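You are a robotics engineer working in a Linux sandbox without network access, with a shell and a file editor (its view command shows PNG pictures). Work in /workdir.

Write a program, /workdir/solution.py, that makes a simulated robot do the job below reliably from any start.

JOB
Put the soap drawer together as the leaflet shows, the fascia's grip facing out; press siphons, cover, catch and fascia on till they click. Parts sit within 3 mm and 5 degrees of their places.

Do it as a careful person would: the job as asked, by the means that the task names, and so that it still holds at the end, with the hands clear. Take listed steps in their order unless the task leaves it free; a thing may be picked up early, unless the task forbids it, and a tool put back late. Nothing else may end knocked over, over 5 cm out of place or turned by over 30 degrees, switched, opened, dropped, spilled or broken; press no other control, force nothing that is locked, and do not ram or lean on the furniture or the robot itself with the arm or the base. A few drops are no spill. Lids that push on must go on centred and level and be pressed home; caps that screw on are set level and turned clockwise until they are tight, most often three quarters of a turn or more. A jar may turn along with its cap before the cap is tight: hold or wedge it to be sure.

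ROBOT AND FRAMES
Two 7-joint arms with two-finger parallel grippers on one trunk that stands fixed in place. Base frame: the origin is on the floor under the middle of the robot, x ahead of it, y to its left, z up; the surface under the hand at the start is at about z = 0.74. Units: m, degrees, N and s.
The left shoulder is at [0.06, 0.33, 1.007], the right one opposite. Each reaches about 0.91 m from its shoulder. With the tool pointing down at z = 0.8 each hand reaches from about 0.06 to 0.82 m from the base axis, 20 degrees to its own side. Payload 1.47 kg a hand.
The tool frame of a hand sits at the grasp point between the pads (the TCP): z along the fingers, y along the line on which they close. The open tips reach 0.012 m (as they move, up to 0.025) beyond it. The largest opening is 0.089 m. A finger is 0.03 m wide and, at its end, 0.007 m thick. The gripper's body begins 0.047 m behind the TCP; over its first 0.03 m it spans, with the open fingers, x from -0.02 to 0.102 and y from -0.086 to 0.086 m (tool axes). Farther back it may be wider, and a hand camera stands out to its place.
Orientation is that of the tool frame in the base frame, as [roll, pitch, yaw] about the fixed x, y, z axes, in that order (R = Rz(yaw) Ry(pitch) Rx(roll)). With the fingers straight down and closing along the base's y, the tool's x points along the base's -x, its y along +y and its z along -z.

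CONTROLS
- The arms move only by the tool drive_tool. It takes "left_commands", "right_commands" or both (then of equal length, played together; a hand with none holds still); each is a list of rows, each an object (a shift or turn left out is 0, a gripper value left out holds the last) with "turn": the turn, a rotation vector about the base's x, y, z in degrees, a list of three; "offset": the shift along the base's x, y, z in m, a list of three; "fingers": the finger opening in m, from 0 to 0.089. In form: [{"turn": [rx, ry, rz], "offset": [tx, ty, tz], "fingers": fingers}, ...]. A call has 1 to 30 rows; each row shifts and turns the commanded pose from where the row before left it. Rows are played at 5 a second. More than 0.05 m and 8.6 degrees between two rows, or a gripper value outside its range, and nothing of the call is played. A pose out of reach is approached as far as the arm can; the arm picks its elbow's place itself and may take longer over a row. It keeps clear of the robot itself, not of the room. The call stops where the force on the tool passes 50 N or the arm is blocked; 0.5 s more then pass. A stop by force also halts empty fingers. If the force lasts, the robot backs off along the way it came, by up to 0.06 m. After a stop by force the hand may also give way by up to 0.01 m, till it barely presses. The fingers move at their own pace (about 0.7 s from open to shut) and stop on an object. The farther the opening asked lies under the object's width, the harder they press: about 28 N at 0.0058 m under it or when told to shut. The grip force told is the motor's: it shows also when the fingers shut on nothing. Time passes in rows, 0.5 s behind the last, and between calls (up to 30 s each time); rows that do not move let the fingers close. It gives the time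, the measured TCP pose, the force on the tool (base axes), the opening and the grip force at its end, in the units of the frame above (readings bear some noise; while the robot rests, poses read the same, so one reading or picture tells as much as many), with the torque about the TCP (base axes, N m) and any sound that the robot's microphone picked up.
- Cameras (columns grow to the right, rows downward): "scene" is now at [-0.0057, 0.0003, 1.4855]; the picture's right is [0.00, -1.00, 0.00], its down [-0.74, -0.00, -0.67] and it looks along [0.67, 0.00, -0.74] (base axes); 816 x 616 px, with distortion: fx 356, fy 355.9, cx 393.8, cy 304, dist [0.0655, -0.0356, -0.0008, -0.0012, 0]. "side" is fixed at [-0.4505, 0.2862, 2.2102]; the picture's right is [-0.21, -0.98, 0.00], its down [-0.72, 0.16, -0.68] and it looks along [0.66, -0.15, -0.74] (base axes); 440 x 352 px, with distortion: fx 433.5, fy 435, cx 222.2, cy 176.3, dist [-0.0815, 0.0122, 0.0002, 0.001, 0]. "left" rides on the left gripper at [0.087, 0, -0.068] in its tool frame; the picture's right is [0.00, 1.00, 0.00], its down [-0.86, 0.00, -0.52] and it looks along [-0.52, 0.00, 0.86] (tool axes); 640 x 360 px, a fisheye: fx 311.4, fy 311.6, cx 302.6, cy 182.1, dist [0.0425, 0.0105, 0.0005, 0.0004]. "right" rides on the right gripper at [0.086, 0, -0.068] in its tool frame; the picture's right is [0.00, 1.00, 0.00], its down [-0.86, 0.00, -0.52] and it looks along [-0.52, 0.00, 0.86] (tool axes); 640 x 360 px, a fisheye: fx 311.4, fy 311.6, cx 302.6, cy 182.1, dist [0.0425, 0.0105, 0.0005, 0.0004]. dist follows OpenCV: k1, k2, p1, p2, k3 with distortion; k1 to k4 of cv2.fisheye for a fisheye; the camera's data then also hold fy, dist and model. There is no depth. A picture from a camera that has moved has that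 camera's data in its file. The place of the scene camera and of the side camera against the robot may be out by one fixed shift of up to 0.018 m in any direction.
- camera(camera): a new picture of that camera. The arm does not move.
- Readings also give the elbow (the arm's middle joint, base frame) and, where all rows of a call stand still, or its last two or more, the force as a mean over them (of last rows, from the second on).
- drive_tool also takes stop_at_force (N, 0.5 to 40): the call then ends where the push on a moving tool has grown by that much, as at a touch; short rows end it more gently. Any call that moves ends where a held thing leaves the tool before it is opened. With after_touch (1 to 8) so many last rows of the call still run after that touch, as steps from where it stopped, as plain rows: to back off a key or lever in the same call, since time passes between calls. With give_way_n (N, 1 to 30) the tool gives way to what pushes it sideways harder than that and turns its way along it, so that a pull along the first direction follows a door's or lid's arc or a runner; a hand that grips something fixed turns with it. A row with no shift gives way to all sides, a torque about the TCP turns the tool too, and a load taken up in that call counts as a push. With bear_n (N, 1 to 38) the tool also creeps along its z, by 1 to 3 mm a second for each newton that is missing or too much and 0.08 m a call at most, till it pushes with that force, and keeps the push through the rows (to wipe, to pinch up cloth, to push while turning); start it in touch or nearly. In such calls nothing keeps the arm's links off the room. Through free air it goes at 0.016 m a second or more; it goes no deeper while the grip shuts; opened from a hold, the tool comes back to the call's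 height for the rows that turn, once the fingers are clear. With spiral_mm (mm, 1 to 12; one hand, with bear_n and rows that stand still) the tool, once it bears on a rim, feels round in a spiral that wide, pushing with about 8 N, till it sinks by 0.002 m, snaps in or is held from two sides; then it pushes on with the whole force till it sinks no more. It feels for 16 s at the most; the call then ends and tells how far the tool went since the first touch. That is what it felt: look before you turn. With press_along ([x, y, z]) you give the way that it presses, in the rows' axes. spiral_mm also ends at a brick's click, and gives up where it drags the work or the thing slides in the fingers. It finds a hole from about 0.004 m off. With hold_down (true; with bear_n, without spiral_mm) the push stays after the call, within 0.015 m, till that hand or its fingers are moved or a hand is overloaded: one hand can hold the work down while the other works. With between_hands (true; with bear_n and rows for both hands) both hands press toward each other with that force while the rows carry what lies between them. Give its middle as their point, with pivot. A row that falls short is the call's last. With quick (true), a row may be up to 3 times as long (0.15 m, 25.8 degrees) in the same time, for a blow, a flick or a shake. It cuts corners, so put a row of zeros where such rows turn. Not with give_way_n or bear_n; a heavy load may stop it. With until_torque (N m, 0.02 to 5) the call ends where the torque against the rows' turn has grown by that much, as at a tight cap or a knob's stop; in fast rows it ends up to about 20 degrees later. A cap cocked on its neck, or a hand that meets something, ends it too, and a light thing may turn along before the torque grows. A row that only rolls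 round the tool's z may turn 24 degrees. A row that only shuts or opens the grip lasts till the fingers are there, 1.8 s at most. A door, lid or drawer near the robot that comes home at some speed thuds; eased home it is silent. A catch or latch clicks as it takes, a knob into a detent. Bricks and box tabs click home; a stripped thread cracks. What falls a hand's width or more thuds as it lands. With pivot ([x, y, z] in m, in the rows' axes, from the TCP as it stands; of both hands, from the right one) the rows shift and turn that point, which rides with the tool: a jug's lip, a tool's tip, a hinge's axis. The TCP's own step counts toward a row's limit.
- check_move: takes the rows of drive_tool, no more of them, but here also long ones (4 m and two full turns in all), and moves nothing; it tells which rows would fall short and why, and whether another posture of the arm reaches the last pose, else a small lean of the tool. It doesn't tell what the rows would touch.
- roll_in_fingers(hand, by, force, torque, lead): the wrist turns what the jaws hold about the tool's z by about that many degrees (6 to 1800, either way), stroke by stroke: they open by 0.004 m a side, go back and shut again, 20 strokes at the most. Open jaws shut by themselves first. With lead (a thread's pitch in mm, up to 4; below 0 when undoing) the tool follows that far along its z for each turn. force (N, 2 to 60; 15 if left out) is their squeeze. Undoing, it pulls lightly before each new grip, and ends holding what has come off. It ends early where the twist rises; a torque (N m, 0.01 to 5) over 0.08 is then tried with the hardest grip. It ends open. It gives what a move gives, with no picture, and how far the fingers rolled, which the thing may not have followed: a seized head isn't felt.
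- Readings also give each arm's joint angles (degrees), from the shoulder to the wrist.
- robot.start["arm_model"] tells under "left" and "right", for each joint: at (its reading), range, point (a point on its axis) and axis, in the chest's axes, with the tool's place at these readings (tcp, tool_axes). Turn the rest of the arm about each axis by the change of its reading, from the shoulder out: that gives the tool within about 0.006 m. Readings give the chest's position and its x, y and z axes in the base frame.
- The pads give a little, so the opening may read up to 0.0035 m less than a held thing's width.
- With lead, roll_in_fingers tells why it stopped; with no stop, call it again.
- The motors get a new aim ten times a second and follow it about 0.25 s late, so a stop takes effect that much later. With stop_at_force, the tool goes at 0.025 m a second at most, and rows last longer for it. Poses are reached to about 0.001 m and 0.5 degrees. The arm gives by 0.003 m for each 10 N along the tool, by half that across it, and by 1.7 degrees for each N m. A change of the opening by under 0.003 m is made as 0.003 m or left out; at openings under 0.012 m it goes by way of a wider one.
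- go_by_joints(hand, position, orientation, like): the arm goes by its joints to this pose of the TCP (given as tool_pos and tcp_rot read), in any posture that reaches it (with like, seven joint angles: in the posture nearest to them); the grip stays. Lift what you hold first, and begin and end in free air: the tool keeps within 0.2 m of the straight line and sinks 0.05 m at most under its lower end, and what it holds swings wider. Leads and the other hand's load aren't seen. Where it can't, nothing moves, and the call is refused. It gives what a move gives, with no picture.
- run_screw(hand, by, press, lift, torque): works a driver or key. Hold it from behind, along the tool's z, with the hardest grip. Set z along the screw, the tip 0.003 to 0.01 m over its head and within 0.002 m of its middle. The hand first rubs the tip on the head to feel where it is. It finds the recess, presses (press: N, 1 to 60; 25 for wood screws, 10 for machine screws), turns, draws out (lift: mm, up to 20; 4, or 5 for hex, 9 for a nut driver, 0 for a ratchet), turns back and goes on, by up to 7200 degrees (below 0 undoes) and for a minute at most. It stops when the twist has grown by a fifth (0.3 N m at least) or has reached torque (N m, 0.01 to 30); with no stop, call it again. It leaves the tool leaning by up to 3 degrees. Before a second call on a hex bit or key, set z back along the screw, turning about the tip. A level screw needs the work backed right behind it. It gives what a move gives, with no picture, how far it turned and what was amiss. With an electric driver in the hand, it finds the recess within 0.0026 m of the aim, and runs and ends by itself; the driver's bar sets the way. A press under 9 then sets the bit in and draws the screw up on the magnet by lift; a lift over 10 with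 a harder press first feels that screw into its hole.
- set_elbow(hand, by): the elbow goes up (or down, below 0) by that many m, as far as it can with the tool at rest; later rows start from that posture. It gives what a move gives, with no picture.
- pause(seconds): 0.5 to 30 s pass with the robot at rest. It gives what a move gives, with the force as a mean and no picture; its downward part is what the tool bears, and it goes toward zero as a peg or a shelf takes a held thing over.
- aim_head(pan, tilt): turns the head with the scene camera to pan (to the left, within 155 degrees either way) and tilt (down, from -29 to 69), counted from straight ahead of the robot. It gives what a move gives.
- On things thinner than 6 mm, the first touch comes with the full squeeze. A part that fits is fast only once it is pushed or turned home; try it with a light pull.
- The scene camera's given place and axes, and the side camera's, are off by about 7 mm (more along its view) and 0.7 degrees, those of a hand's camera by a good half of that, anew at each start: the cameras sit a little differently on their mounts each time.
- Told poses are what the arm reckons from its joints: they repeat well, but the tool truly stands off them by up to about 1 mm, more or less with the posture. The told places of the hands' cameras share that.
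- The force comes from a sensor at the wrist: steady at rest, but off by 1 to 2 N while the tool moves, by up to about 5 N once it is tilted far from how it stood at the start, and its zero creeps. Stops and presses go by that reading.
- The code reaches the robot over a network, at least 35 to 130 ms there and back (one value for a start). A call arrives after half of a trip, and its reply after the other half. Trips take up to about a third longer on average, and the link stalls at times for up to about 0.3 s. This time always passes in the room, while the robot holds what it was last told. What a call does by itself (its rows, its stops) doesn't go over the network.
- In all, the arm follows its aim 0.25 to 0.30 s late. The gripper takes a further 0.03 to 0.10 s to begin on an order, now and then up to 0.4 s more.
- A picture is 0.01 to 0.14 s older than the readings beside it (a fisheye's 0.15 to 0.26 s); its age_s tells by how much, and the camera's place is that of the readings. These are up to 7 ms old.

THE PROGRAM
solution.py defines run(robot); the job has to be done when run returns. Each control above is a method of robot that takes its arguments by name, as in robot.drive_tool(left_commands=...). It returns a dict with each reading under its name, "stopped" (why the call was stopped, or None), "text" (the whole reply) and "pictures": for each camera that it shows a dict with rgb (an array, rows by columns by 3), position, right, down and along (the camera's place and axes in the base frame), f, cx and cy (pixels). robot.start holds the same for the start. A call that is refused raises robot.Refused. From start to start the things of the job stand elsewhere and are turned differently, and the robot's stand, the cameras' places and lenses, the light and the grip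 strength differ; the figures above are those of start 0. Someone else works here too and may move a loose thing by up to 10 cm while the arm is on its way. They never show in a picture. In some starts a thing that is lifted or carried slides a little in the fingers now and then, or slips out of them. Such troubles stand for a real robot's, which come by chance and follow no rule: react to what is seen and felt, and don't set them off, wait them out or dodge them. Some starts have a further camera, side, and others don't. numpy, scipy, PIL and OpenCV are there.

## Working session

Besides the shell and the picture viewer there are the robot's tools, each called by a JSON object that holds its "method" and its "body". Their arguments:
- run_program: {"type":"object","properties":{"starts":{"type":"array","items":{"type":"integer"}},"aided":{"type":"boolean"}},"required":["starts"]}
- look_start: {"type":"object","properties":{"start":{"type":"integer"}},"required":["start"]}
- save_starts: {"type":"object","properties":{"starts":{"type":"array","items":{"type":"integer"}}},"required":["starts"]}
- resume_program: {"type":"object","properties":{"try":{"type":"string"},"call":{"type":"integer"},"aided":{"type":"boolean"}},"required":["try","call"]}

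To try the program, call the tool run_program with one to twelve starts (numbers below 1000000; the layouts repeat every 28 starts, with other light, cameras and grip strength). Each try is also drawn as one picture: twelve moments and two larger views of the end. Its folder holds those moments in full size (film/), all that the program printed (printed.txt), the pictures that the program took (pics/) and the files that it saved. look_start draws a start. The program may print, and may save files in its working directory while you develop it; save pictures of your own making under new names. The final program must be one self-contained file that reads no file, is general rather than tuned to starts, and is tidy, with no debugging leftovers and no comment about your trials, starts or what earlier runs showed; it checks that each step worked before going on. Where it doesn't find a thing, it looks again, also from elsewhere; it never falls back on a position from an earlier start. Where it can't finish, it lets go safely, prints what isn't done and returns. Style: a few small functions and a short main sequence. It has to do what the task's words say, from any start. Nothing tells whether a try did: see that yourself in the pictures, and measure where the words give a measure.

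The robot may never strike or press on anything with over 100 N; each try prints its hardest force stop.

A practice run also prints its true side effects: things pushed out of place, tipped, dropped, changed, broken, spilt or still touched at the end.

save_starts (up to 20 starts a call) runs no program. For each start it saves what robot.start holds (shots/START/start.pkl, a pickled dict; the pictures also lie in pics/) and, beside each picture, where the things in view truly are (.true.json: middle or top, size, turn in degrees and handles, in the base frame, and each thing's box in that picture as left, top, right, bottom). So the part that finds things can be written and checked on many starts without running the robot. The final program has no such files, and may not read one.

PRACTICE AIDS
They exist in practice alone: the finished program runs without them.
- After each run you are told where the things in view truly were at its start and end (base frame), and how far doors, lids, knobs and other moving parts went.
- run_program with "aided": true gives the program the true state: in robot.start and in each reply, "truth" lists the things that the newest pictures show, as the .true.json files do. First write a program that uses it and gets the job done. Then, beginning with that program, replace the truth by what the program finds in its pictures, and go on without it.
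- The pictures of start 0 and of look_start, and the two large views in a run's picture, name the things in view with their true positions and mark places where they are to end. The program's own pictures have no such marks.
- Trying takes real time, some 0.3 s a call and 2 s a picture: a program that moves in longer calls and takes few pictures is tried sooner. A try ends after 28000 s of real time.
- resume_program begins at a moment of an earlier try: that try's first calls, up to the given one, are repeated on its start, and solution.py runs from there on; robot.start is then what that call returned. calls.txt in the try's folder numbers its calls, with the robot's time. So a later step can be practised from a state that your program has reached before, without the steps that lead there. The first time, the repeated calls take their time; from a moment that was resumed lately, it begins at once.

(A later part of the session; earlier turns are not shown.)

```bash
cd /workdir; cat src/h_job.py
```

```text
# ---------------------------------------------------------------- handling

UNDER_HAND = (4, 4, 0.7, 0.3, 0.3, 2)
NUDGES = [(0, 0), (1.5, 0), (-1.5, 0), (0, 1.5), (0, -1.5), *product((1.7, -1.7), repeat=2), (3, 0), (-3, 0), (0, 3), (0, -3)]
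SAGS = (0, 4, 8, 12, 16)
PATIENCE = 1500     # seconds for one part


def touch(arm, goal, force, pace=1.0):
    """Goes slowly toward the goal till something pushes back; tells whether it did."""
    return bool(arm.play(rows_between(arm.pose, goal, pace), stop_at_force=force))


def back_off(arm, distance=HOVER):
    arm.play(rows_between(arm.pose, backed(arm.pose, distance), 14))


def close_on(bench, arm, grasp, origin):
    arm.grip(0)
    if arm.opening < 2 or abs(arm.opening - grasp.width) > (12 if origin is None else 4.5):
        raise Failed(f"the fingers missed the {grasp.name}")
    arm.held, bench.carrier = replace(grasp, origin=origin), (arm, grasp)


def seen_hold(arm, shot):
    """The held part's pose in the tool frame as a picture shows it; it may have sagged since the grip."""
    held, kind = arm.held, KINDS[arm.held.name]
    if arm.opening < held.width - 5:
        arm.held = None
        raise Failed(f"the {held.name} slipped out of the fingers")
    if held.name in PLATES and abs(held.hold[2, 2]) < 0.9:
        kind = replace(kind, faces=[])      # seen edge on, its marks don't show
    level = shot.tool @ turn(y=np.degrees(np.arctan2(-shot.tool[2, 0], -shot.tool[2, 2])))
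    spread = (0.6, 1, 2.5, 0.7, 0.5, 1) if kind.size < 50 else (1.2, 1, 2.5, 0.7, 2, 1)
    fits = [refine(kind, [shot], lifted(shot.tool @ held.hold, -sag), [], spread, level) for sag in SAGS]
    pose, support = fits[np.argmax([support - 0.008 * sag for sag, (_, support) in zip(SAGS, fits)])]
    if support < 0.25:
        raise Failed(f"the {held.name} does not sit in the fingers as it should")
    return inv(shot.tool) @ pose


def pick(bench, arm, grasp):
    """Looks once more from just above, grips the thing and lifts it; beside a flat plate it feels for the ground."""
    name, kind, planned = grasp.name, KINDS[grasp.name], bench.poses[grasp.name]
    hover = backed(grasp.tool)
    bench.misses += 1
    bench.tried.append(grasp.tool)
    park(bench, bench.other(arm))
    opening = OPEN if room(hover, hand_balls(OPEN), bench.boxes()) > 12 else grasp.opening
    travel(bench, arm, hover, opening, then=[grasp.tool])
    seen = recognise(bench, name, [arm.snap()], around(kind.centre(planned), 120 + kind.size / 2))
    if not seen or not kind.alike(planned, seen[0].pose, 8, 12):
        raise Failed(f"the {name} is not where it was")
    pose = min(seen[0].pose @ kind.turns, key=lambda one: apart(one, planned)[1])
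    tool = pose @ inv(planned) @ grasp.tool
    arm.move(backed(tool, 30), opening=grasp.opening)
    arm.move(tool, pace=4, stop_at_force=8)
    if name in PLATES and room(tool, hand_balls(grasp.width), []) < 7:
        touch(arm, lifted(tool, -7), 3)
        arm.move(backed(arm.pose, tip_depth(grasp.width) - tip_depth(grasp.opening)), pace=2)
        grasp = replace(grasp, hold=inv(arm.pose) @ tool @ grasp.hold)
    close_on(bench, arm, grasp, pose if name in bench.sure else None)
    del bench.poses[name]
    arm.move(lifted(arm.pose, 25), pace=8)
    bench.misses = 0


def let_go(arm, loosely=False):
    """Opens the fingers a little and draws them back; loosely, they open wide if the thing wedges between them."""
    arm.grip(arm.opening + RELEASE)
    arm.held = None
    for distance in (25, HOVER - 25):
        if loosely and arm.squeeze > 4:
            arm.grip(OPEN)
        back_off(arm, distance)


def put_down(bench, arm, target):
    name, tool = arm.held.name, target @ inv(arm.held.hold)
    travel(bench, arm, lifted(tool, 35), floor=15 if name == "shell" else 85, then=[tool])
    touch(arm, lifted(tool, 7), 6, 4) or touch(arm, lifted(tool, -3), 3)
    if arm.pose[2, 3] > tool[2, 3] + (25 if name in ("shell", "fascia") else 12):
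        raise Failed(f"something is in the way of the {name}")
    let_go(arm, loosely=True)
    bench.poses[name] = target
    if not any(abs(rest[2] - target[2])[:3].max() < 0.1 for rest in KINDS[name].rests):
        bench.sure.discard(name)


def carry_out(bench, move):
    pick(bench, move.arm, move.grasp)
    put_down(bench, move.arm, move.target)


def hand_over(bench, up, down):
    """One hand lifts the part and holds it out; the other takes it and stands it on the table."""
    giver, taker = up.arm, down.arm
    pick(bench, giver, up.grasp)
    travel(bench, giver, up.target @ inv(giver.held.hold))
    hold = seen_hold(giver, giver.snap())
    pose = giver.pose @ hold
    travel(bench, taker, backed(pose @ inv(down.grasp.hold)), OPEN, then=[pose @ inv(down.grasp.hold)])
    pose, support = refine(KINDS[up.grasp.name], [taker.snap()], pose, arm_boxes(giver), (3, 2, 2, 1, 2, 1), pose)
    if support < 0.3:
        raise Failed(f"the {up.grasp.name} is not where it should be held out")
    taker.move(pose @ inv(down.grasp.hold), opening=down.grasp.opening, pace=5, stop_at_force=8)
    close_on(bench, taker, down.grasp, down.target)
    let_go(giver)
    back_off(giver, 30)
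    park(bench, giver)
    put_down(bench, taker, down.target)


def drag(bench, name, arm, tool, pulls):
    """Presses lightly on the top of a part that can't be gripped where it is, and draws it away."""
    park(bench, bench.other(arm))
    travel(bench, arm, lifted(tool, 30), 0, then=[tool, *(pull @ tool for pull in pulls)])
    if not touch(arm, lifted(tool, -25), 4, 2):
        raise Failed(f"the {name} was not felt")
    way = [arm.pose, arm.pose, *(pull @ arm.pose for pull in pulls)]
    arm.play([row for a, b in zip(way, way[1:]) for row in rows_between(a, b, 9)], bear_n=5, press_along=[0, 0, -1])
    back_off(arm)
    bench.poses[name] = pulls[-1] @ bench.poses[name]


def tip_out(bench, arm, grasp, way):
    """Tips what has fallen into the shell out on the table, and the loose plates with it; stands the shell back."""
    place = bench.poses["shell"]
    pick(bench, arm, grasp)
    bench.seated = {name: seat for name, seat in bench.seated.items() if name not in PLATES}
    bench.doubtful = {name for name in bench.seated if name in (*bench.doubtful, *bench.unclicked)}
    travel(bench, arm, lifted(way[0], 30), floor=45, then=way)
    arm.move(*way, pace=8)
    arm.play([{"offset": [0, 0, step]} for step in (0.03, -0.015) * 4])
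    arm.move(*lifted(way[::-1], 60))
    put_down(bench, arm, place)


def line_up(bench, arm, seat, hold):
    """Holds the part just over its seat, by pictures of the rim and the part; returns the part's hold."""
    for _ in range(4):
        goal = bench.poses["shell"] @ seat @ inv(hold)
        travel(bench, arm, lifted(goal, RIM + 10 - seat[2, 3]), then=[goal])
        shot = arm.snap()
        hold = seen_hold(arm, shot)
        boxes = bounds(shot.tool @ hold, KINDS[arm.held.name].solids, 2) + bench.boxes(*bench.poses, margin=2)
        shell, support = refine(KINDS["shell"], [shot], bench.poses["shell"], boxes, UNDER_HAND)
        if support < 0.6:
            raise Failed("the shell is not where it was")
        bench.poses["shell"] = shell
        if apart(shell @ seat @ inv(hold), goal)[0] < 7:
            return hold
    raise Failed(f"the {arm.held.name} does not settle over its seat")


def lower_in(bench, arm, seat):
    """Lowers the part into its seat, feeling round a little if it catches on the way."""
    hold, height = arm.held.hold, RIM + 8 - seat[2, 3]
    for along, across in NUDGES:
        hold = line_up(bench, arm, seat, hold)
        goal = bench.poses["shell"] @ seat @ inv(hold)
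        sideways = goal[:3, 1] * (1, 1, 0)
        goal = shift(*along * np.cross(sideways, (0, 0, 1)) + across * sideways) @ goal
        arm.move(lifted(goal, height))
        touch(arm, lifted(goal, 5), 7, 4) or touch(arm, lifted(goal, -5), 5)
        if arm.pose[2, 3] < goal[2, 3] + KINDS[arm.held.name].mouth / 2 or "snap" in arm.heard:
            return
        arm.move(lifted(goal, height), pace=10)
    raise Failed(f"the {arm.held.name} does not go into its seat")


def press(arm, forces):
    """Presses down, harder each time, till a click has been heard; tells whether it has."""
    for force in forces:
        if "snap" not in arm.heard:
            touch(arm, lifted(arm.pose, -2 - force / 3), force)
    return "snap" in arm.heard


def press_on_top(bench, name):
    """Presses a part home with the tips of the shut fingers; tells whether that gave a click."""
    top = apply(bench.poses["shell"] @ bench.seated[name], [(0, 0, KINDS[name].solids[-1][:, 2].max())])
    cost, tool, arm = min(((*plan_touch(bench, arm, name, top, (0, 20, 35)), arm) for arm in bench.arms),
                          key=lambda option: option[0])
    if not np.isfinite(cost):
        return False
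    park(bench, bench.other(arm))
    travel(bench, arm, lifted(tool, 30), 0, then=[tool])
    arm.heard = ""
    touch(arm, lifted(tool, -6), 4, 2)
    if not press(arm, (25, 40)):
        arm.play(rows_between(arm.pose, lifted(arm.pose, -16), 0.8))
    arm.play(rows_between(arm.pose, lifted(tool, 40), 10))
    return "snap" in arm.heard


def insert(bench, move):
    """Takes a part to its seat and presses it home; what gives no click is looked at."""
    arm, name, kind = move.arm, move.grasp.name, KINDS[move.grasp.name]
    seat = inv(bench.poses["shell"]) @ move.target
    pick(bench, arm, move.grasp)
    arm.heard = ""
    try:
        lower_in(bench, arm, seat)
        press(arm, (14, 24, 34) * kind.clicks)
    except Failed:
        if arm.held or norm((arm.pose @ move.grasp.hold)[:2, 3] - move.target[:2, 3]) > 20:
            raise
    let_go(arm)
    bench.seated[name] = lifted(seat, kind.seat[2] - seat[2, 3])
    if "snap" not in arm.heard:
        bench.doubtful.add(name)


def secure(bench, name):
    """Makes sure of a part that was left at its seat without a click."""
    if not sits(bench, name):
        bench.poses[name] = bench.poses["shell"] @ bench.seated.pop(name)
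        bench.doubtful.remove(name)
        raise Failed(f"the {name} did not end in its seat")
    if KINDS[name].clicks and not press_on_top(bench, name):
        bench.unclicked.append(name)
    bench.doubtful.remove(name)


# ---------------------------------------------------------------- the job

def gripping_step(bench, name):
    """The best step that takes a part to its seat or to a better place for that, if it can be gripped."""
    if name in bench.sure:
        direct = plan_insert(bench, name, bench.poses[name])
        if name == "fascia" and abs(bench.poses[name][2, 2]) < 0.9:
            if pair := plan_handover(bench, name):
                return partial(hand_over, bench, *pair)
        elif not direct or direct.cost > 5:
            move = plan_transfer(bench, name, ON_FRONT if name in PLATES else UPRIGHT)
            if move and (not direct or move.cost < direct.cost):
                return partial(carry_out, bench, move)
        if direct:
            return partial(insert, bench, direct)
    move = plan_transfer(bench, name, KINDS[name].rests[0]) or plan_fetch(bench, name)
    return move and partial(carry_out, bench, move)


def freeing_step(bench, name):
    """A step that frees a part which can't be gripped, or which the shell may hide."""
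    bench.misses = 0
    if name not in bench.poses or bench.in_shell(name, bench.poses[name]):
        if plan := plan_tipping(bench):
            bench.poses.pop(name, None)
            return partial(tip_out, bench, *plan)
    elif plan := plan_drag(bench, name):
        return partial(drag, bench, name, *plan)
    if move := plan_fetch(bench, "shell"):
        return partial(carry_out, bench, move)
    raise Failed(f"there is no way to take the {name}")


def advance(bench, name):
    """Takes a part one step nearer to its seat."""
    if name in bench.seated:
        return secure(bench, name)
    step = locate(bench, name) and bench.misses < 3 and gripping_step(bench, name) or freeing_step(bench, name)
    step()


def bring_near(bench, name):
    if move := plan_shell(bench):
        carry_out(bench, move)
        locate(bench, name)


def set_down(bench, arm):
    """Puts a held thing back where it was taken, or else lowers it where the hand is."""
    with suppress(Failed):
        if arm.held.origin is not None:
            put_down(bench, arm, arm.held.origin)
    with suppress(Failed):
        if arm.held:
            touch(arm, lifted(arm.pose, -room(arm.pose, load_balls(arm, OPEN), []) - 2), 4, 4)
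            let_go(arm)


def recover(bench):
    """Frees both hands after a failure, and notes where to look for a thing that was dropped."""
    for arm in sorted(bench.arms, key=lambda arm: bool(arm.held)):
        if arm.held:
            set_down(bench, arm)
        elif room(arm.pose, hand_balls(arm.opening), bench.boxes() + arm_boxes(bench.other(arm))) < 45:
            let_go(arm)
    if bench.carrier and bench.carrier[1].name not in (*bench.poses, *bench.seated):
        arm, grasp = bench.carrier
        kind, pose = KINDS[grasp.name], arm.pose @ grasp.hold
        bench.poses[grasp.name] = kind.resting(kind.rests[0], *kind.centre(pose)[:2], heading_of(pose[:3, 0]))


def attempt(bench, step, name):
    """Takes a step, looking afresh at the shell if the one before failed; tells whether it went well."""
    bench.tried = []
    try:
        if bench.upset:
            locate(bench, "shell")
        step(bench, name)
        bench.upset = False
    except Failed as problem:
        print(f"Trying again, as {problem}.")
        bench.upset = True
        bench.shunned += bench.tried
        recover(bench)
        bench.sure -= {name} - {"shell"}
    return not bench.upset


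def unfinished(bench):
    return [name for name in ORDER if name not in bench.seated or name in bench.doubtful]


def assemble(bench):
    """Works through the leaflet's steps; within a step it turns to the other part when one gives trouble."""
    spent, readings = Counter(), bench.arms[0].readings
    while left := unfinished(bench):
        step = next(step for step in STEPS if left[0] in step)
        name, begun = min((name for name in left if name in step), key=lambda name: spent[name] // 300), readings["clock"]
        if spent[name] > PATIENCE:
            raise Failed(f"the {name} could not be put in place")
        attempt(bench, advance, name)
        spent[name] += 10 + readings["clock"] - begun


def run(robot):
    bench = Bench(robot)
    try:
        get_bearings(bench)
        any(attempt(bench, bring_near, "shell") for _ in range(3))
        assemble(bench)
    except Failed as problem:
        print(f"Stopping, as {problem}.")
    for arm in bench.arms:
        with suppress(Failed):
            park(bench, arm)
    missing = unfinished(bench) + bench.unclicked
    print("Not home: " + ", ".join(missing) if missing else "The soap drawer is together.")
```

```bash
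cd /workdir; cat src/g_plan.py
```

```text
# ---------------------------------------------------------------- planning

ROUGH = 3.0     # a grasp that costs this much will do to move a part, but not to seat it
RELEASE = 10.0
TOPPLING = {"cover": [turn(x=65), turn(x=-65), turn(y=40), turn(y=-40)], "fascia": [turn(x=140), turn(x=-140)]}


@dataclass
class Grasp:
    name: str
    tool: np.ndarray        # the tool's pose for the pick
    hold: np.ndarray        # the thing's pose in the tool frame
    width: float
    opening: float
    cost: float
    origin: np.ndarray = None   # where to put the thing back, if that is a good place


@dataclass
class Move:
    cost: float
    arm: Arm
    grasp: Grasp
    target: np.ndarray


def finger_offsets(length, lean, flat):
    """Where along a handle the fingers may sit; on a flat thing their low corner has to be near its middle."""
    if flat:
        return [-10 * np.sign(lean) * (abs(lean) > 20)]
    return (-15, 65, -65) if length > 150 else {0, 3.5 * np.sign(lean) * (length < 30)}


def grasps(name, pose):
    """The ways to grip a resting thing from above: plumb or leaning, and square to it or askew."""
    kind, found = KINDS[name], []
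    directions = np.vstack([np.eye(3), -np.eye(3)])
    for corners, up, across in product(kind.solids, directions[directions @ pose[2, :3] > 0.55], directions):
        frame = np.eye(4)
        frame[:3, :3] = np.transpose([np.cross(across, up), across, up])
        if across @ up:
            continue
        handle = apply(inv(frame), corners)
        (length, width, height), middle = np.ptp(handle, axis=0), (handle.min(0) + handle.max(0)) / 2
        clearance = handle[:, 2].max() - (np.vstack(kind.solids) @ up).min()
        depth = min(kind.depth if up[2] > 0 else 20, clearance - min(2.5, clearance / 5))
        round_about, flat = kind.symmetry > 2 and up[2] != 0, clearance < 8
        skews = (0, 14, -14, 30, -30) if kind.size < 150 and not flat else (0,)
        for lean, skew in product((0, 15, -15, 28, -28, 35, -35, 45, -45, 58, -58), skews):
            for along in finger_offsets(length, lean, flat):
                tip = middle + (along, 0, height / 2 - depth + 15 * abs(np.sin(np.radians(lean))))
                square = frame @ shift(*tip) @ turn(y=lean) @ DOWN @ shift(z=-tip_depth(min(width, OPEN)))
                tool = pose @ frame @ shift(*tip) @ turn(z=skew) @ inv(frame @ shift(*tip)) @ square
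                cost = abs(lean) / 40 + 0.7 * (not across[kind.pinch] and not round_about)
                cost += (abs(along) > 60) * (ROUGH if up[2] > 0 else 0.5) + ROUGH * (corners is not kind.solids[-1])
                cost += (ROUGH + abs(skew) / 20) * (skew != 0 and not round_about)
                opening = min(OPEN, width + 22 + abs(skew) / 2 * (not round_about))
                if width < 76 and depth > 11 * abs(np.sin(np.radians(2 * lean))) * (up[2] > 0):
                    found.append(Grasp(name, tool, inv(square), width, opening, cost))
    return found


def picks(bench, arm, name, pose, goal=None, limit=np.inf):
    """The grasps that the arm can take, the easiest first, with their costs.

    If a goal is given, only those count that keep the hand off the table there.
    """
    kind, found = KINDS[name], []
    own = [] if name == "shell" or kind.symmetry > 2 else bounds(pose, kind.solids)
    boxes = bench.boxes(name, margin=2) + own
    options = [grasp for grasp in grasps(name, pose) if grasp.cost < limit
               and (goal is None or room(goal @ inv(grasp.hold), hand_balls(grasp.width), []) > 1)
               and (name not in PLATES or room(grasp.tool, hand_balls(grasp.width + 4), own) > 0)]
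    for opening in {grasp.opening for grasp in options}:
        group = [grasp for grasp in options if grasp.opening == opening]
        costs = ease(bench, arm, np.array([grasp.tool for grasp in group]), opening, boxes, (backed, lifted))
        found += [(cost + grasp.cost, grasp) for cost, grasp in zip(costs, group) if np.isfinite(cost)]
    return sorted(found, key=lambda pick: pick[0])


def placings(bench, arm, grasp, targets, extra):
    """The moves that set a held thing down at the targets; `extra` is added to their costs."""
    boxes = bench.boxes(grasp.name, margin=1)
    costs = extra + ease(bench, arm, targets @ inv(grasp.hold), grasp.width + RELEASE, boxes, (backed, lifted))
    return [Move(cost, arm, grasp, target) for cost, target in zip(costs, targets) if np.isfinite(cost)]


def moves(bench, name, pose, targets, extra=0.0, limit=np.inf):
    """The ways to take a thing from its pose to one of the targets with one hand, the best first."""
    found = []
    for arm in bench.arms if len(targets) else ():
        options = (placings(bench, arm, grasp, targets, cost + extra)
                   for cost, grasp in picks(bench, arm, name, pose, targets[0], limit))
        found += [move for group in islice(filter(None, options), 3) for move in group]
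    return sorted(found, key=lambda move: move.cost)


def plan_insert(bench, name, pose):
    """A move to the seat. A plate that lay is held too low to get there, and slides down the end of its guides."""
    kind, lying = KINDS[name], pose[2, 2] < 0.9
    if lying and name not in PLATES:
        return None
    targets = lifted(bench.poses["shell"] @ shift(*kind.seat) @ kind.turns, 20 * lying)
    found = moves(bench, name, pose, targets, limit=ROUGH)
    return found[0] if found else None


def leeway(bench, name, poses):
    """How far a thing at each of these poses is from all others, with room kept for the fascia."""
    kept = [KINDS["fascia"].solids[0] + KINDS["fascia"].seat]
    boxes = bench.boxes(name) + ([] if name == "shell" else bounds(bench.poses["shell"], kept))
    return gap(apply(poses, skin(KINDS[name].solids + kept * (name == "shell"), 30)), boxes).min(-1)


def spots(bench, name, rest):
    """Free poses within easy reach for a thing that rests in this way, and how far each is out of the way."""
    kind = KINDS[name]
    grid = np.array(list(product(range(350, 660, 30), range(-480, 481, 30), [0])), float)
    here = kind.centre(bench.poses.get(name, bench.poses["shell"]))
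    reaches = np.array([norm((grid - arm.shoulder)[:, :2], axis=1) for arm in bench.arms])
    costs = norm(grid - here, axis=1) / 500 + ramp(reaches.min(0), 520, 700) + 0.5 * ramp(reaches.max(0), 560, 700)
    costs += 4 * ramp(gap(grid, bench.boxes(name)), 75 + kind.size / 3, 20)
    chosen = []
    while len(chosen) < 12:
        chosen.append((grid[costs.argmin()], costs.min()))
        costs += 3 * ramp(norm(grid - chosen[-1][0], axis=1), 90, 0)
    poses = np.array([kind.resting(rest, x, y, yaw) for (x, y, _), _ in chosen for yaw in range(0, 360, 30)])
    free = leeway(bench, name, poses) > 25
    return poses[free], np.repeat([cost for _, cost in chosen], 12)[free]


def next_cost(bench, name, pose):
    """What the step costs that takes a part on from this pose: to its seat, or up on its feet."""
    if pose[2, 2] > 0.9 or name in PLATES:
        move = plan_insert(bench, name, pose)
        return move.cost if move else np.inf
    goal = None if name == "fascia" else UPRIGHT
    return min((cost for arm in bench.arms for cost, _ in picks(bench, arm, name, pose, goal, ROUGH)), default=np.inf)


def best_onward(bench, name, options):
    """Of these moves, the one that is best together with the step after it, at the cost of both."""
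    tried = []
    for move in sorted(options, key=lambda move: move.cost):
        if len(tried) < 30 and sum(np.isfinite(cost) for cost, _ in tried) < 5:
            if not any(KINDS[name].alike(move.target, old.target, 5, 5) for _, old in tried):
                tried.append((move.cost + next_cost(bench, name, move.target), move))
    cost, move = min(tried, key=lambda pair: pair[0], default=(np.inf, None))
    return replace(move, cost=cost) if np.isfinite(cost) else None


def plan_transfer(bench, name, rest):
    """A move that leaves a part resting in this way, within easy reach."""
    pose = bench.poses[name]
    limit = ROUGH if rest[2, 2] - pose[2, 2] > 0.5 else np.inf
    return best_onward(bench, name, moves(bench, name, pose, *spots(bench, name, rest), limit))


def plan_fetch(bench, name):
    """A move that leaves a thing on a free place: aslant so that it topples into a better pose, or else as it is."""
    pose = bench.poses[name]
    for rests in (TOPPLING.get(name, []), [shift(*-pose[:3, 3]) @ pose]):
        if found := [move for rest in rests for move in moves(bench, name, pose, *spots(bench, name, rest))]:
            return min(found, key=lambda move: move.cost)
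    return None


def awkwardness(bench, poses):
    """How hard the seats are to reach with the shell at each of these poses."""
    total = 0
    for name in ORDER:
        if name not in bench.seated:
            seats = apply(poses, [KINDS[name].seat])[:, 0]
            here = bench.poses.get(name, bench.poses["shell"])[:3, 3]
            nearest = min(bench.arms, key=lambda arm: norm(here - arm.shoulder))
            total += np.min([(np.maximum(0, norm((seats - arm.shoulder)[:, :2], axis=1) - 620) / 45) ** 2
                             + arm.crossing(seats) + (arm is not nearest) * (9 if name in PLATES else 0.5)
                             for arm in bench.arms], 0)
    return total


def plan_shell(bench):
    """A move that makes the seats clearly easier to reach, if there is one."""
    pose = bench.poses["shell"]
    now = awkwardness(bench, pose[None])[0] + 20 * (leeway(bench, "shell", pose) < 8)
    poses = np.array([shift(x, y) @ turn(z=yaw) @ shift(*-pose[:3, 3]) @ pose for x, y, yaw in
                      product(range(420, 700, 30), range(-240, 421, 30), range(-180, 180, 30))])
    distance, angle = apart(poses, pose)
    costs = awkwardness(bench, poses) + distance / 200 + angle / 150
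    for i in np.flatnonzero(costs < now - 2):
        free = leeway(bench, "shell", poses[i])
        costs[i] += ramp(free, 90, 25) if free > 25 else np.inf
    best = [i for i in np.argsort(costs)[:60] if costs[i] < now - 2]
    found = moves(bench, "shell", pose, poses[best], costs[best])
    return found[0] if found else None


def hands_apart(first, second):
    """The gap between the hands of two grasps on one thing."""
    a, b = (hand_balls(grasp.opening) for grasp in (first, second))
    distances = norm(apply(inv(first.hold), a[:, :3])[:, None] - apply(inv(second.hold), b[:, :3]), axis=-1)
    return (distances - a[:, None, 3] - b[:, 3]).min()


def plan_handover(bench, name):
    """One move up to a meeting place, and one by the other hand from there to a standing pose."""
    meetings = np.array([shift(x, y, 190) @ turn(z=yaw) @ turn(x=roll * np.sign(bench.poses[name][2, 1])) for x, y, yaw, roll in
                         product((450, 540), (-80, 0, 80), range(0, 360, 30), (35, 55))])
    boxes, options = bench.boxes(name, margin=20), []
    targets, extra = spots(bench, name, UPRIGHT)
    for giver in bench.arms:
        taker = bench.other(giver)
        takes = [(grasp, ease(bench, taker, meetings @ inv(grasp.hold), grasp.opening, boxes, (backed,)))
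                 for grasp in grasps(name, UPRIGHT) if grasp.cost < 0.4]
        for cost, first in picks(bench, giver, name, bench.poses[name])[:8]:
            giving = cost + ease(bench, giver, meetings @ inv(first.hold), OPEN, boxes, (backed,))
            for second, taking in takes:
                costs = giving + taking + second.cost
                if np.isfinite(costs.min()) and hands_apart(first, second) > 12:
                    options.append((Move(costs.min(), giver, first, meetings[costs.argmin()]), second))
    for up, second in sorted(options, key=lambda option: option[0].cost)[:4]:
        down = best_onward(bench, name, placings(bench, bench.other(up.arm), second, targets, extra))
        if down:
            return up, down
    return None


def tilts(end):
    """The shell's poses as it is tipped over the rim at its back (1) or front (-1), that rim just over the origin."""
    poses = [turn(x=-end * angle) @ shift(0, -end * 110, -RIM) for angle in range(0, 136, 15)]
    return np.array([lifted(pose, 18 - apply(pose, np.vstack(KINDS["shell"].bulk))[:, 2].min()) for pose in poses])


def plan_tipping(bench):
    """An arm, a grasp on a side wall of the shell, and the tool's way as it tips the shell out over a free place."""
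    boxes, options = bench.boxes("shell", *bench.seated, margin=10), []
    pours = np.array([shift(x, y) @ turn(z=yaw) for x, y, yaw in
                      product(range(400, 701, 50), range(-400, 401, 50), range(0, 360, 30))])
    for arm, end, heading, lean in product(bench.arms, (1, -1), (90, -90), (45, 30)):
        tips = shift(-83.5 * end, 5 - 20 * end, RIM - 19) @ turn(x=lean * end) @ turn(z=heading) @ DOWN
        hold = shift(z=tip_depth(3)) @ inv(tips)
        grasp = Grasp("shell", bench.poses["shell"] @ inv(hold), hold, 3, 25, (45 - lean) / 10)
        cost = grasp.cost + ease(bench, arm, grasp.tool[None], 25, bench.boxes("shell", margin=2), (backed, lifted))[0]
        if np.isfinite(cost):
            run_out = apply(pours, [(0, end * y, 0) for y in (0, 80, 200)])
            crowding = 4 * ramp(gap(run_out[:, :2], bench.boxes()).min(1), 130, 30)
            crowding += norm((run_out[:, 2] - (600, 0, 0)) / (90, 200, 1), axis=1)
            best = np.argsort(crowding)[:150]
            shells = pours[best, None] @ tilts(end)
            costs = ease(bench, arm, np.vstack(shells[:, ::3]) @ inv(hold), 3, boxes).reshape(150, -1).mean(1) + crowding[best]
            costs[gap(apply(shells, KINDS["shell"].points), boxes).min((1, 2)) < 0] = np.inf
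            options.append((cost + costs.min(), arm, grasp, shells[costs.argmin()] @ inv(hold)))
    cost, *plan = min(options, key=lambda option: option[0], default=[np.inf])
    return plan if np.isfinite(cost) else None


def plan_touch(bench, arm, name, points, leans, ways=()):
    """The cost and the tool pose with which the shut fingers best touch one of these points from above."""
    ahead = heading_of(points[0] - arm.shoulder)
    options = [(lean, heading) for lean in leans for heading in ((90, -90) if lean else range(0, 360, 30))]
    tools = np.array([shift(*point) @ turn(z=ahead) @ turn(y=-lean) @ turn(z=heading) @ DOWN @ shift(z=-tip_depth(0))
                      for point in points for lean, heading in options])
    costs = ease(bench, arm, tools, 0, bench.boxes(name, margin=2), (lifted, *ways)) + 5 * (1 + tools[:, 2, 2])
    return costs.min(), tools[costs.argmin()]


def plan_drag(bench, name):
    """An arm, a tool pose that presses on the top of a part, and the shifts that draw it to a better place."""
    kind, pose, options = KINDS[name], bench.poses[name], []
    corners, body = kind.solids[-1], skin(kind.solids, 15)
    points = apply(pose, skin([kind.middle + (corners - kind.middle) * np.clip(1 - 36 / np.ptp(corners, axis=0), 0, 0.5)], 30))
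    points[:, 2] = kind.centre(pose)[2] + np.ptp(body, axis=0)[abs(pose[2, :3]).argmax()] / 2
    boxes = bench.boxes(name, margin=3)
    least = np.minimum(0, [gap(apply(pose, body), [one]).min() - 1 for one in boxes])
    for arm, aside, length, first in product(bench.arms, range(-250, 251, 50), range(-110, 171, 40), (0, 1)):
        ahead = turn(z=heading_of(kind.centre(pose) - arm.shoulder))
        pulls = [shift(*apply(ahead, [step])[0]) for step in ((0, first * aside, 0), (-length, aside, 0))]
        swept = np.array(line(pose, pulls[0] @ pose) + line(pulls[0] @ pose, pulls[1] @ pose))
        end, gaps = kind.centre(swept[-1]), np.array([gap(apply(swept, body), [one]) for one in boxes])
        if (gaps.min((1, 2)) > least).all() and abs(length) + abs(aside) > 45:
            cost = max(norm((end - arm.shoulder)[:2]), 630) / 40 + 4 * ramp(end[0], 400, 300) + 2 * ramp(gaps[:, -1].min(), 60, 0)
            options.append((cost + (abs(length) + abs(aside)) / 200 + first / 10, arm, pulls, swept[::-5] @ inv(pose)))
    for _, arm, pulls, stages in sorted(options, key=lambda option: option[0])[:12]:
        ways = [partial(np.matmul, stage) for stage in stages]
        cost, tool = plan_touch(bench, arm, name, np.unique(points.round(), axis=0), (0, 25, 40, 52), ways)
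        if np.isfinite(cost):
            return arm, tool, pulls
    return None
```

```bash
cd /workdir; cat src/f_find.py
```

```text
# ---------------------------------------------------------------- finding things

@dataclass
class Sighting:
    """One way in which a thing may lie, and how well the pictures bear it out."""
    pose: np.ndarray
    support: float      # the share of its edges that is found
    score: float        # that, and what else speaks for it

    @property
    def clarity(self):
        return min(self.score, self.support + 0.15)


def around(point, radius):
    return (*np.maximum(point[:2] - radius, AREA[:2]), *np.minimum(point[:2] + radius, AREA[2:]))


def starting_poses(bench, name, shots, area, anyhow):
    """Rough poses of a thing, each with how far it may be off."""
    kind, boxes = KINDS[name], bench.boxes(name, margin=1)
    known = [bench.poses[name]] if name in bench.poses else []
    if name == "leaflet":
        return [(pose, WIDE) for pose in leaflet_guesses(shots, area)]
    rough = known + [lifted(pose, FLOOR * bench.in_shell(name, pose)) for pose in guesses(kind, shots, area, boxes)]
    if name in PLATES:
        rough += [bench.poses["shell"] @ shift(*kind.seat)]
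        rough += [bench.poses["block"] @ slot for slot in SLOTS if "block" in bench.poses]
    tumbled = known + tumbled_guesses(kind, shots, area, boxes) if anyhow else []
    return [(pose, WIDE if name == "fascia" else ON_TABLE) for pose in rough] + [(pose, ANYHOW) for pose in tumbled]


def recognise(bench, name, shots, area, anyhow=False):
    """The distinct ways in which the thing may lie in the area, the likeliest first."""
    kind, boxes, found = KINDS[name], bench.boxes(name, margin=1), []
    for guess, spread in starting_poses(bench, name, shots, area, anyhow):
        pose, support = refine(kind, shots, guess, boxes, spread)
        if not kind.seat or possible(kind, shots, pose, boxes):
            evidence = evidence_for(kind, shots, pose, boxes)
            trusted = name in bench.sure & {*bench.poses} and kind.alike(pose, bench.poses[name], 150 if name == "shell" else 15)
            trusted = (trusted or name in PLATES and pose[2, 2] > 0.9 and not bench.in_shell(name, pose)) and not anyhow
            found.append(Sighting(pose, support, support + (-0.06 if spread is ANYHOW else 0.5 * evidence + 0.3 * trusted)))
    least = max([0.15 if anyhow else 0.2, *(one.support - 0.2 for one in found)])
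    found = sorted((one for one in found if one.support > least), key=lambda one: -one.score)
    return [one for i, one in enumerate(found) if not any(kind.alike(one.pose, better.pose) for better in found[:i])]


def update(bench, name, shots, area, anyhow=False):
    """Notes where the shots show the thing; returns the ways of lying that are still in question."""
    if name in PLATES and "block" in bench.poses:
        update(bench, "block", shots, around(bench.poses["block"][:3, 3], 170))
    found = recognise(bench, name, shots, area, anyhow)
    found = [one for one in found if one.score > found[0].score - 0.18]
    if found:
        bench.poses[name] = found[0].pose
        plain = name in PLATES or not anyhow and (len(found) == 1 or not KINDS[name].holes)
        (bench.sure.add if plain else bench.sure.discard)(name)
    return found


def look(bench, arms, target, distance, wish):
    """A picture of the target from the easiest place; wish(tools, eyes) adds to the cost of places."""
    boxes, choices = bench.boxes(margin=15), []
    for arm in arms:
        ahead = heading_of(target - arm.shoulder)
        options = np.array(list(product((0, 20, 40, 55), range(0, 360, 30), (0, 60, 140))))
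        tools = np.array([shift(*target) @ turn(z=ahead) @ turn(y=-lean) @ turn(z=heading) @ DOWN
                          @ shift(z=-distance - more) for lean, heading, more in options])
        eyes = apply(tools, [CAMERA])[:, 0]
        costs = ease(bench, arm, tools, OPEN, boxes) + wish(tools, eyes) + options[:, 0] / 100 + options[:, 2] / 100
        costs += 2 * ramp(unit(eyes - target)[:, 2], 0.6, 0.3) + 3 * ramp(room(tools, hand_balls(OPEN), []), 40, 20)
        costs += 5 * hidden(eyes, target + 25 * unit(eyes - target), [b for b in bench.boxes() if gap(target, [b]) > 8])
        choices.append((costs.min(), arm, tools[costs.argmin()]))
    cost, arm, tool = min(choices, key=lambda choice: choice[0])
    if not np.isfinite(cost):
        raise Failed("there is no place to look from")
    park(bench, bench.other(arm))
    travel(bench, arm, tool, OPEN)
    return arm.snap()


def novelty(shots):
    """A wish for places unlike those of these shots."""
    return lambda tools, _: sum(2 * ramp(apart(tools, shot.tool)[1], 100, 0) for shot in shots)


def survey(bench, heading=90):
    """Pictures of the whole table from high up."""
    shots = []
    for arm, side in zip(bench.arms, (1, -1)):
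        park(bench, bench.other(arm))
        for y in (100, 340):
            travel(bench, arm, shift(570, side * y, 320) @ turn(z=side * heading) @ turn(y=15) @ DOWN, OPEN)
            shots.append(arm.snap())
    return shots


def take_stock(bench, shots, names):
    """Finds these things anew in pictures of the whole table; they are yet to be seen from close by."""
    for name in names:
        bench.poses.pop(name, None)
    bench.sure -= {*names}
    for name in names:
        update(bench, name, shots, AREA)
    bench.sure -= {*names} - {"shell"}


def loose(bench):
    return [name for name in KINDS if name not in (*bench.seated, "leaflet", "shell")]


def places(bench, name):
    """Where to look for a thing: where it was, where new surveys of the table show it, and in the shell."""
    kind = KINDS[name]
    if name in bench.poses:
        yield kind.centre(bench.poses[name])
    for heading in (90, -90):
        shots = survey(bench, heading)
        update(bench, "shell", shots, AREA)
        take_stock(bench, shots, loose(bench))
        if name in bench.poses:
            yield kind.centre(bench.poses[name])
        if kind.seat:
            yield blob(kind, shots, AREA, bench.boxes(name))
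            yield KINDS["shell"].centre(bench.poses["shell"])


def inspect(bench, name, target):
    """The ways a thing may lie near the target, seen from close by and from as many sides as that takes."""
    kind, shots, rivals, anyhow = KINDS[name], [], [], False
    for count in range(4):
        poses = [one.pose for one in rivals] or [bench.poses.get(name, UPRIGHT)]
        normals = np.reshape([pose[:3, :3] @ face[0] for pose in poses for face in kind.holes], (-1, 3))

        def wish(tools, eyes):
            facing = unit(eyes - target) @ normals.T
            return novelty(shots)(tools, eyes) - 1.5 * ramp(facing if rivals else abs(facing), 0.3, 0.65).sum(1)

        shots.append(look(bench, bench.arms, target, 50 + 0.55 * kind.size, wish))
        anyhow = bool(kind.seat) and count > 1 and (anyhow or not rivals or rivals[0].clarity < 0.45)
        rivals = update(bench, name, shots, around(target, 120 + kind.size / 2), anyhow)
        if rivals:
            before, target = target, kind.centre(rivals[0].pose)
            decided = name in bench.sure or anyhow
            if decided and rivals[0].clarity > 0.45 and norm(target - before) < 40 and count >= bench.upset:
                break
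        elif count > 1:
            break
    return rivals


def locate(bench, name):
    """Finds a thing; tells whether it is seen clearly. If not, the least vague sighting is noted, if any."""
    visited, vague = [], []
    for target in places(bench, name):
        if all(norm((target - other)[:2]) > 50 for other in visited):
            visited.append(target)
            vague += inspect(bench, name, target)[:1]
            if vague and vague[-1].clarity > 0.3:
                return True
    if name == "shell":
        raise Failed("the shell is not to be seen")
    bench.poses.pop(name, None)
    bench.sure.discard(name)
    if vague:
        bench.poses[name] = max(vague, key=lambda one: one.clarity).pose
    return False


def sits(bench, name):
    """Whether a picture along the shell's compartments shows the part in its seat."""
    kind, shots = KINDS[name], []
    for _ in range(2):
        shell = bench.poses["shell"]
        target = kind.centre(shell @ bench.seated[name])

        def wish(tools, eyes):
            return novelty(shots)(tools, eyes) + 4 * abs(unit(eyes - target) @ shell[:3, 0])

        shots.append(look(bench, bench.arms, target, 60 + 0.4 * kind.size, wish))
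        update(bench, "shell", shots[-1:], around(shell[:3, 3], 200))
        seat = bench.poses["shell"] @ bench.seated[name]
        pose, support = refine(kind, shots[-1:], seat, bench.boxes(name), (1, 1, 2, 1.5, 1.5, 1.5))
        if support > (0.2 if name in PLATES or "siphon" in name else 0.4) and kind.alike(seat, pose, 4, 4):
            return True
    return False


def calibrate(bench, arm):
    """Finds how the camera truly sits on the hand, from views of the shell's rim from all sides."""
    shots, places = [], []
    for _ in range(9):
        shot = look(bench, [arm], apply(bench.poses["shell"], [(0, 0, RIM)])[0], 190, novelty(shots[-3:]))
        if update(bench, "shell", [shot], around(bench.poses["shell"][:3, 3], 240)):
            shots.append(shot)
            places.append(bench.poses["shell"][:3, 3])
        if len(shots) >= 4:
            rough = shift(*np.mean(places[-4:], 0) - places[-1]) @ bench.poses["shell"]
            if fit_mount(bench, arm, shots[-4:], rough):
                return
    raise Failed(f"the {arm.side} camera could not be calibrated")


def fit_mount(bench, arm, shots, rough):
    """Fits the camera's mount, the shell's pose and a little play for each shot; tells if they agree."""
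    cameras = [shot.camera for shot in shots]

    def unpack(x):
        return twist(x[:6] * (5, 5, 7, 0.5, 0.5, 0.5)), rough @ twist([*x[6:9] * (6, 6, 0.5), 0, 0, 2 * x[9]])

    def place(x, i):
        mount, pose = unpack(x)
        return cameras[i] @ inv(cameras[i] @ mount) @ shift(*0.25 * x[10 + 3 * i:13 + 3 * i]) @ pose

    x, support = fit(KINDS["shell"], shots, place, 10 + 3 * len(shots), [], (18, 14, 10, 7, 5, 3, 3, 1.5, 1.5))
    if support < 0.5 or abs(x).max() > 5:
        return False
    mount, pose = unpack(x)
    arm.mount, arm.table = arm.mount @ mount, arm.table + pose[2, 3]
    bench.poses["shell"] = shift(z=-pose[2, 3]) @ pose
    return True


def get_bearings(bench):
    """Finds the leaflet and the shell, calibrates both cameras on the shell, then finds all the rest."""
    for heading in (90, -90, 150):
        shots = survey(bench, heading)
        for name, chosen in product(("leaflet", "shell"), (shots, shots[:2], shots[2:])):
            if name not in bench.poses:
                update(bench, name, chosen, AREA)
        if "shell" in bench.poses and "leaflet" in bench.poses:
            for arm in bench.arms[::-1]:
                calibrate(bench, arm)
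            return take_stock(bench, shots, ["leaflet", *loose(bench)])
    raise Failed("the shell and the leaflet are not to be seen")
```

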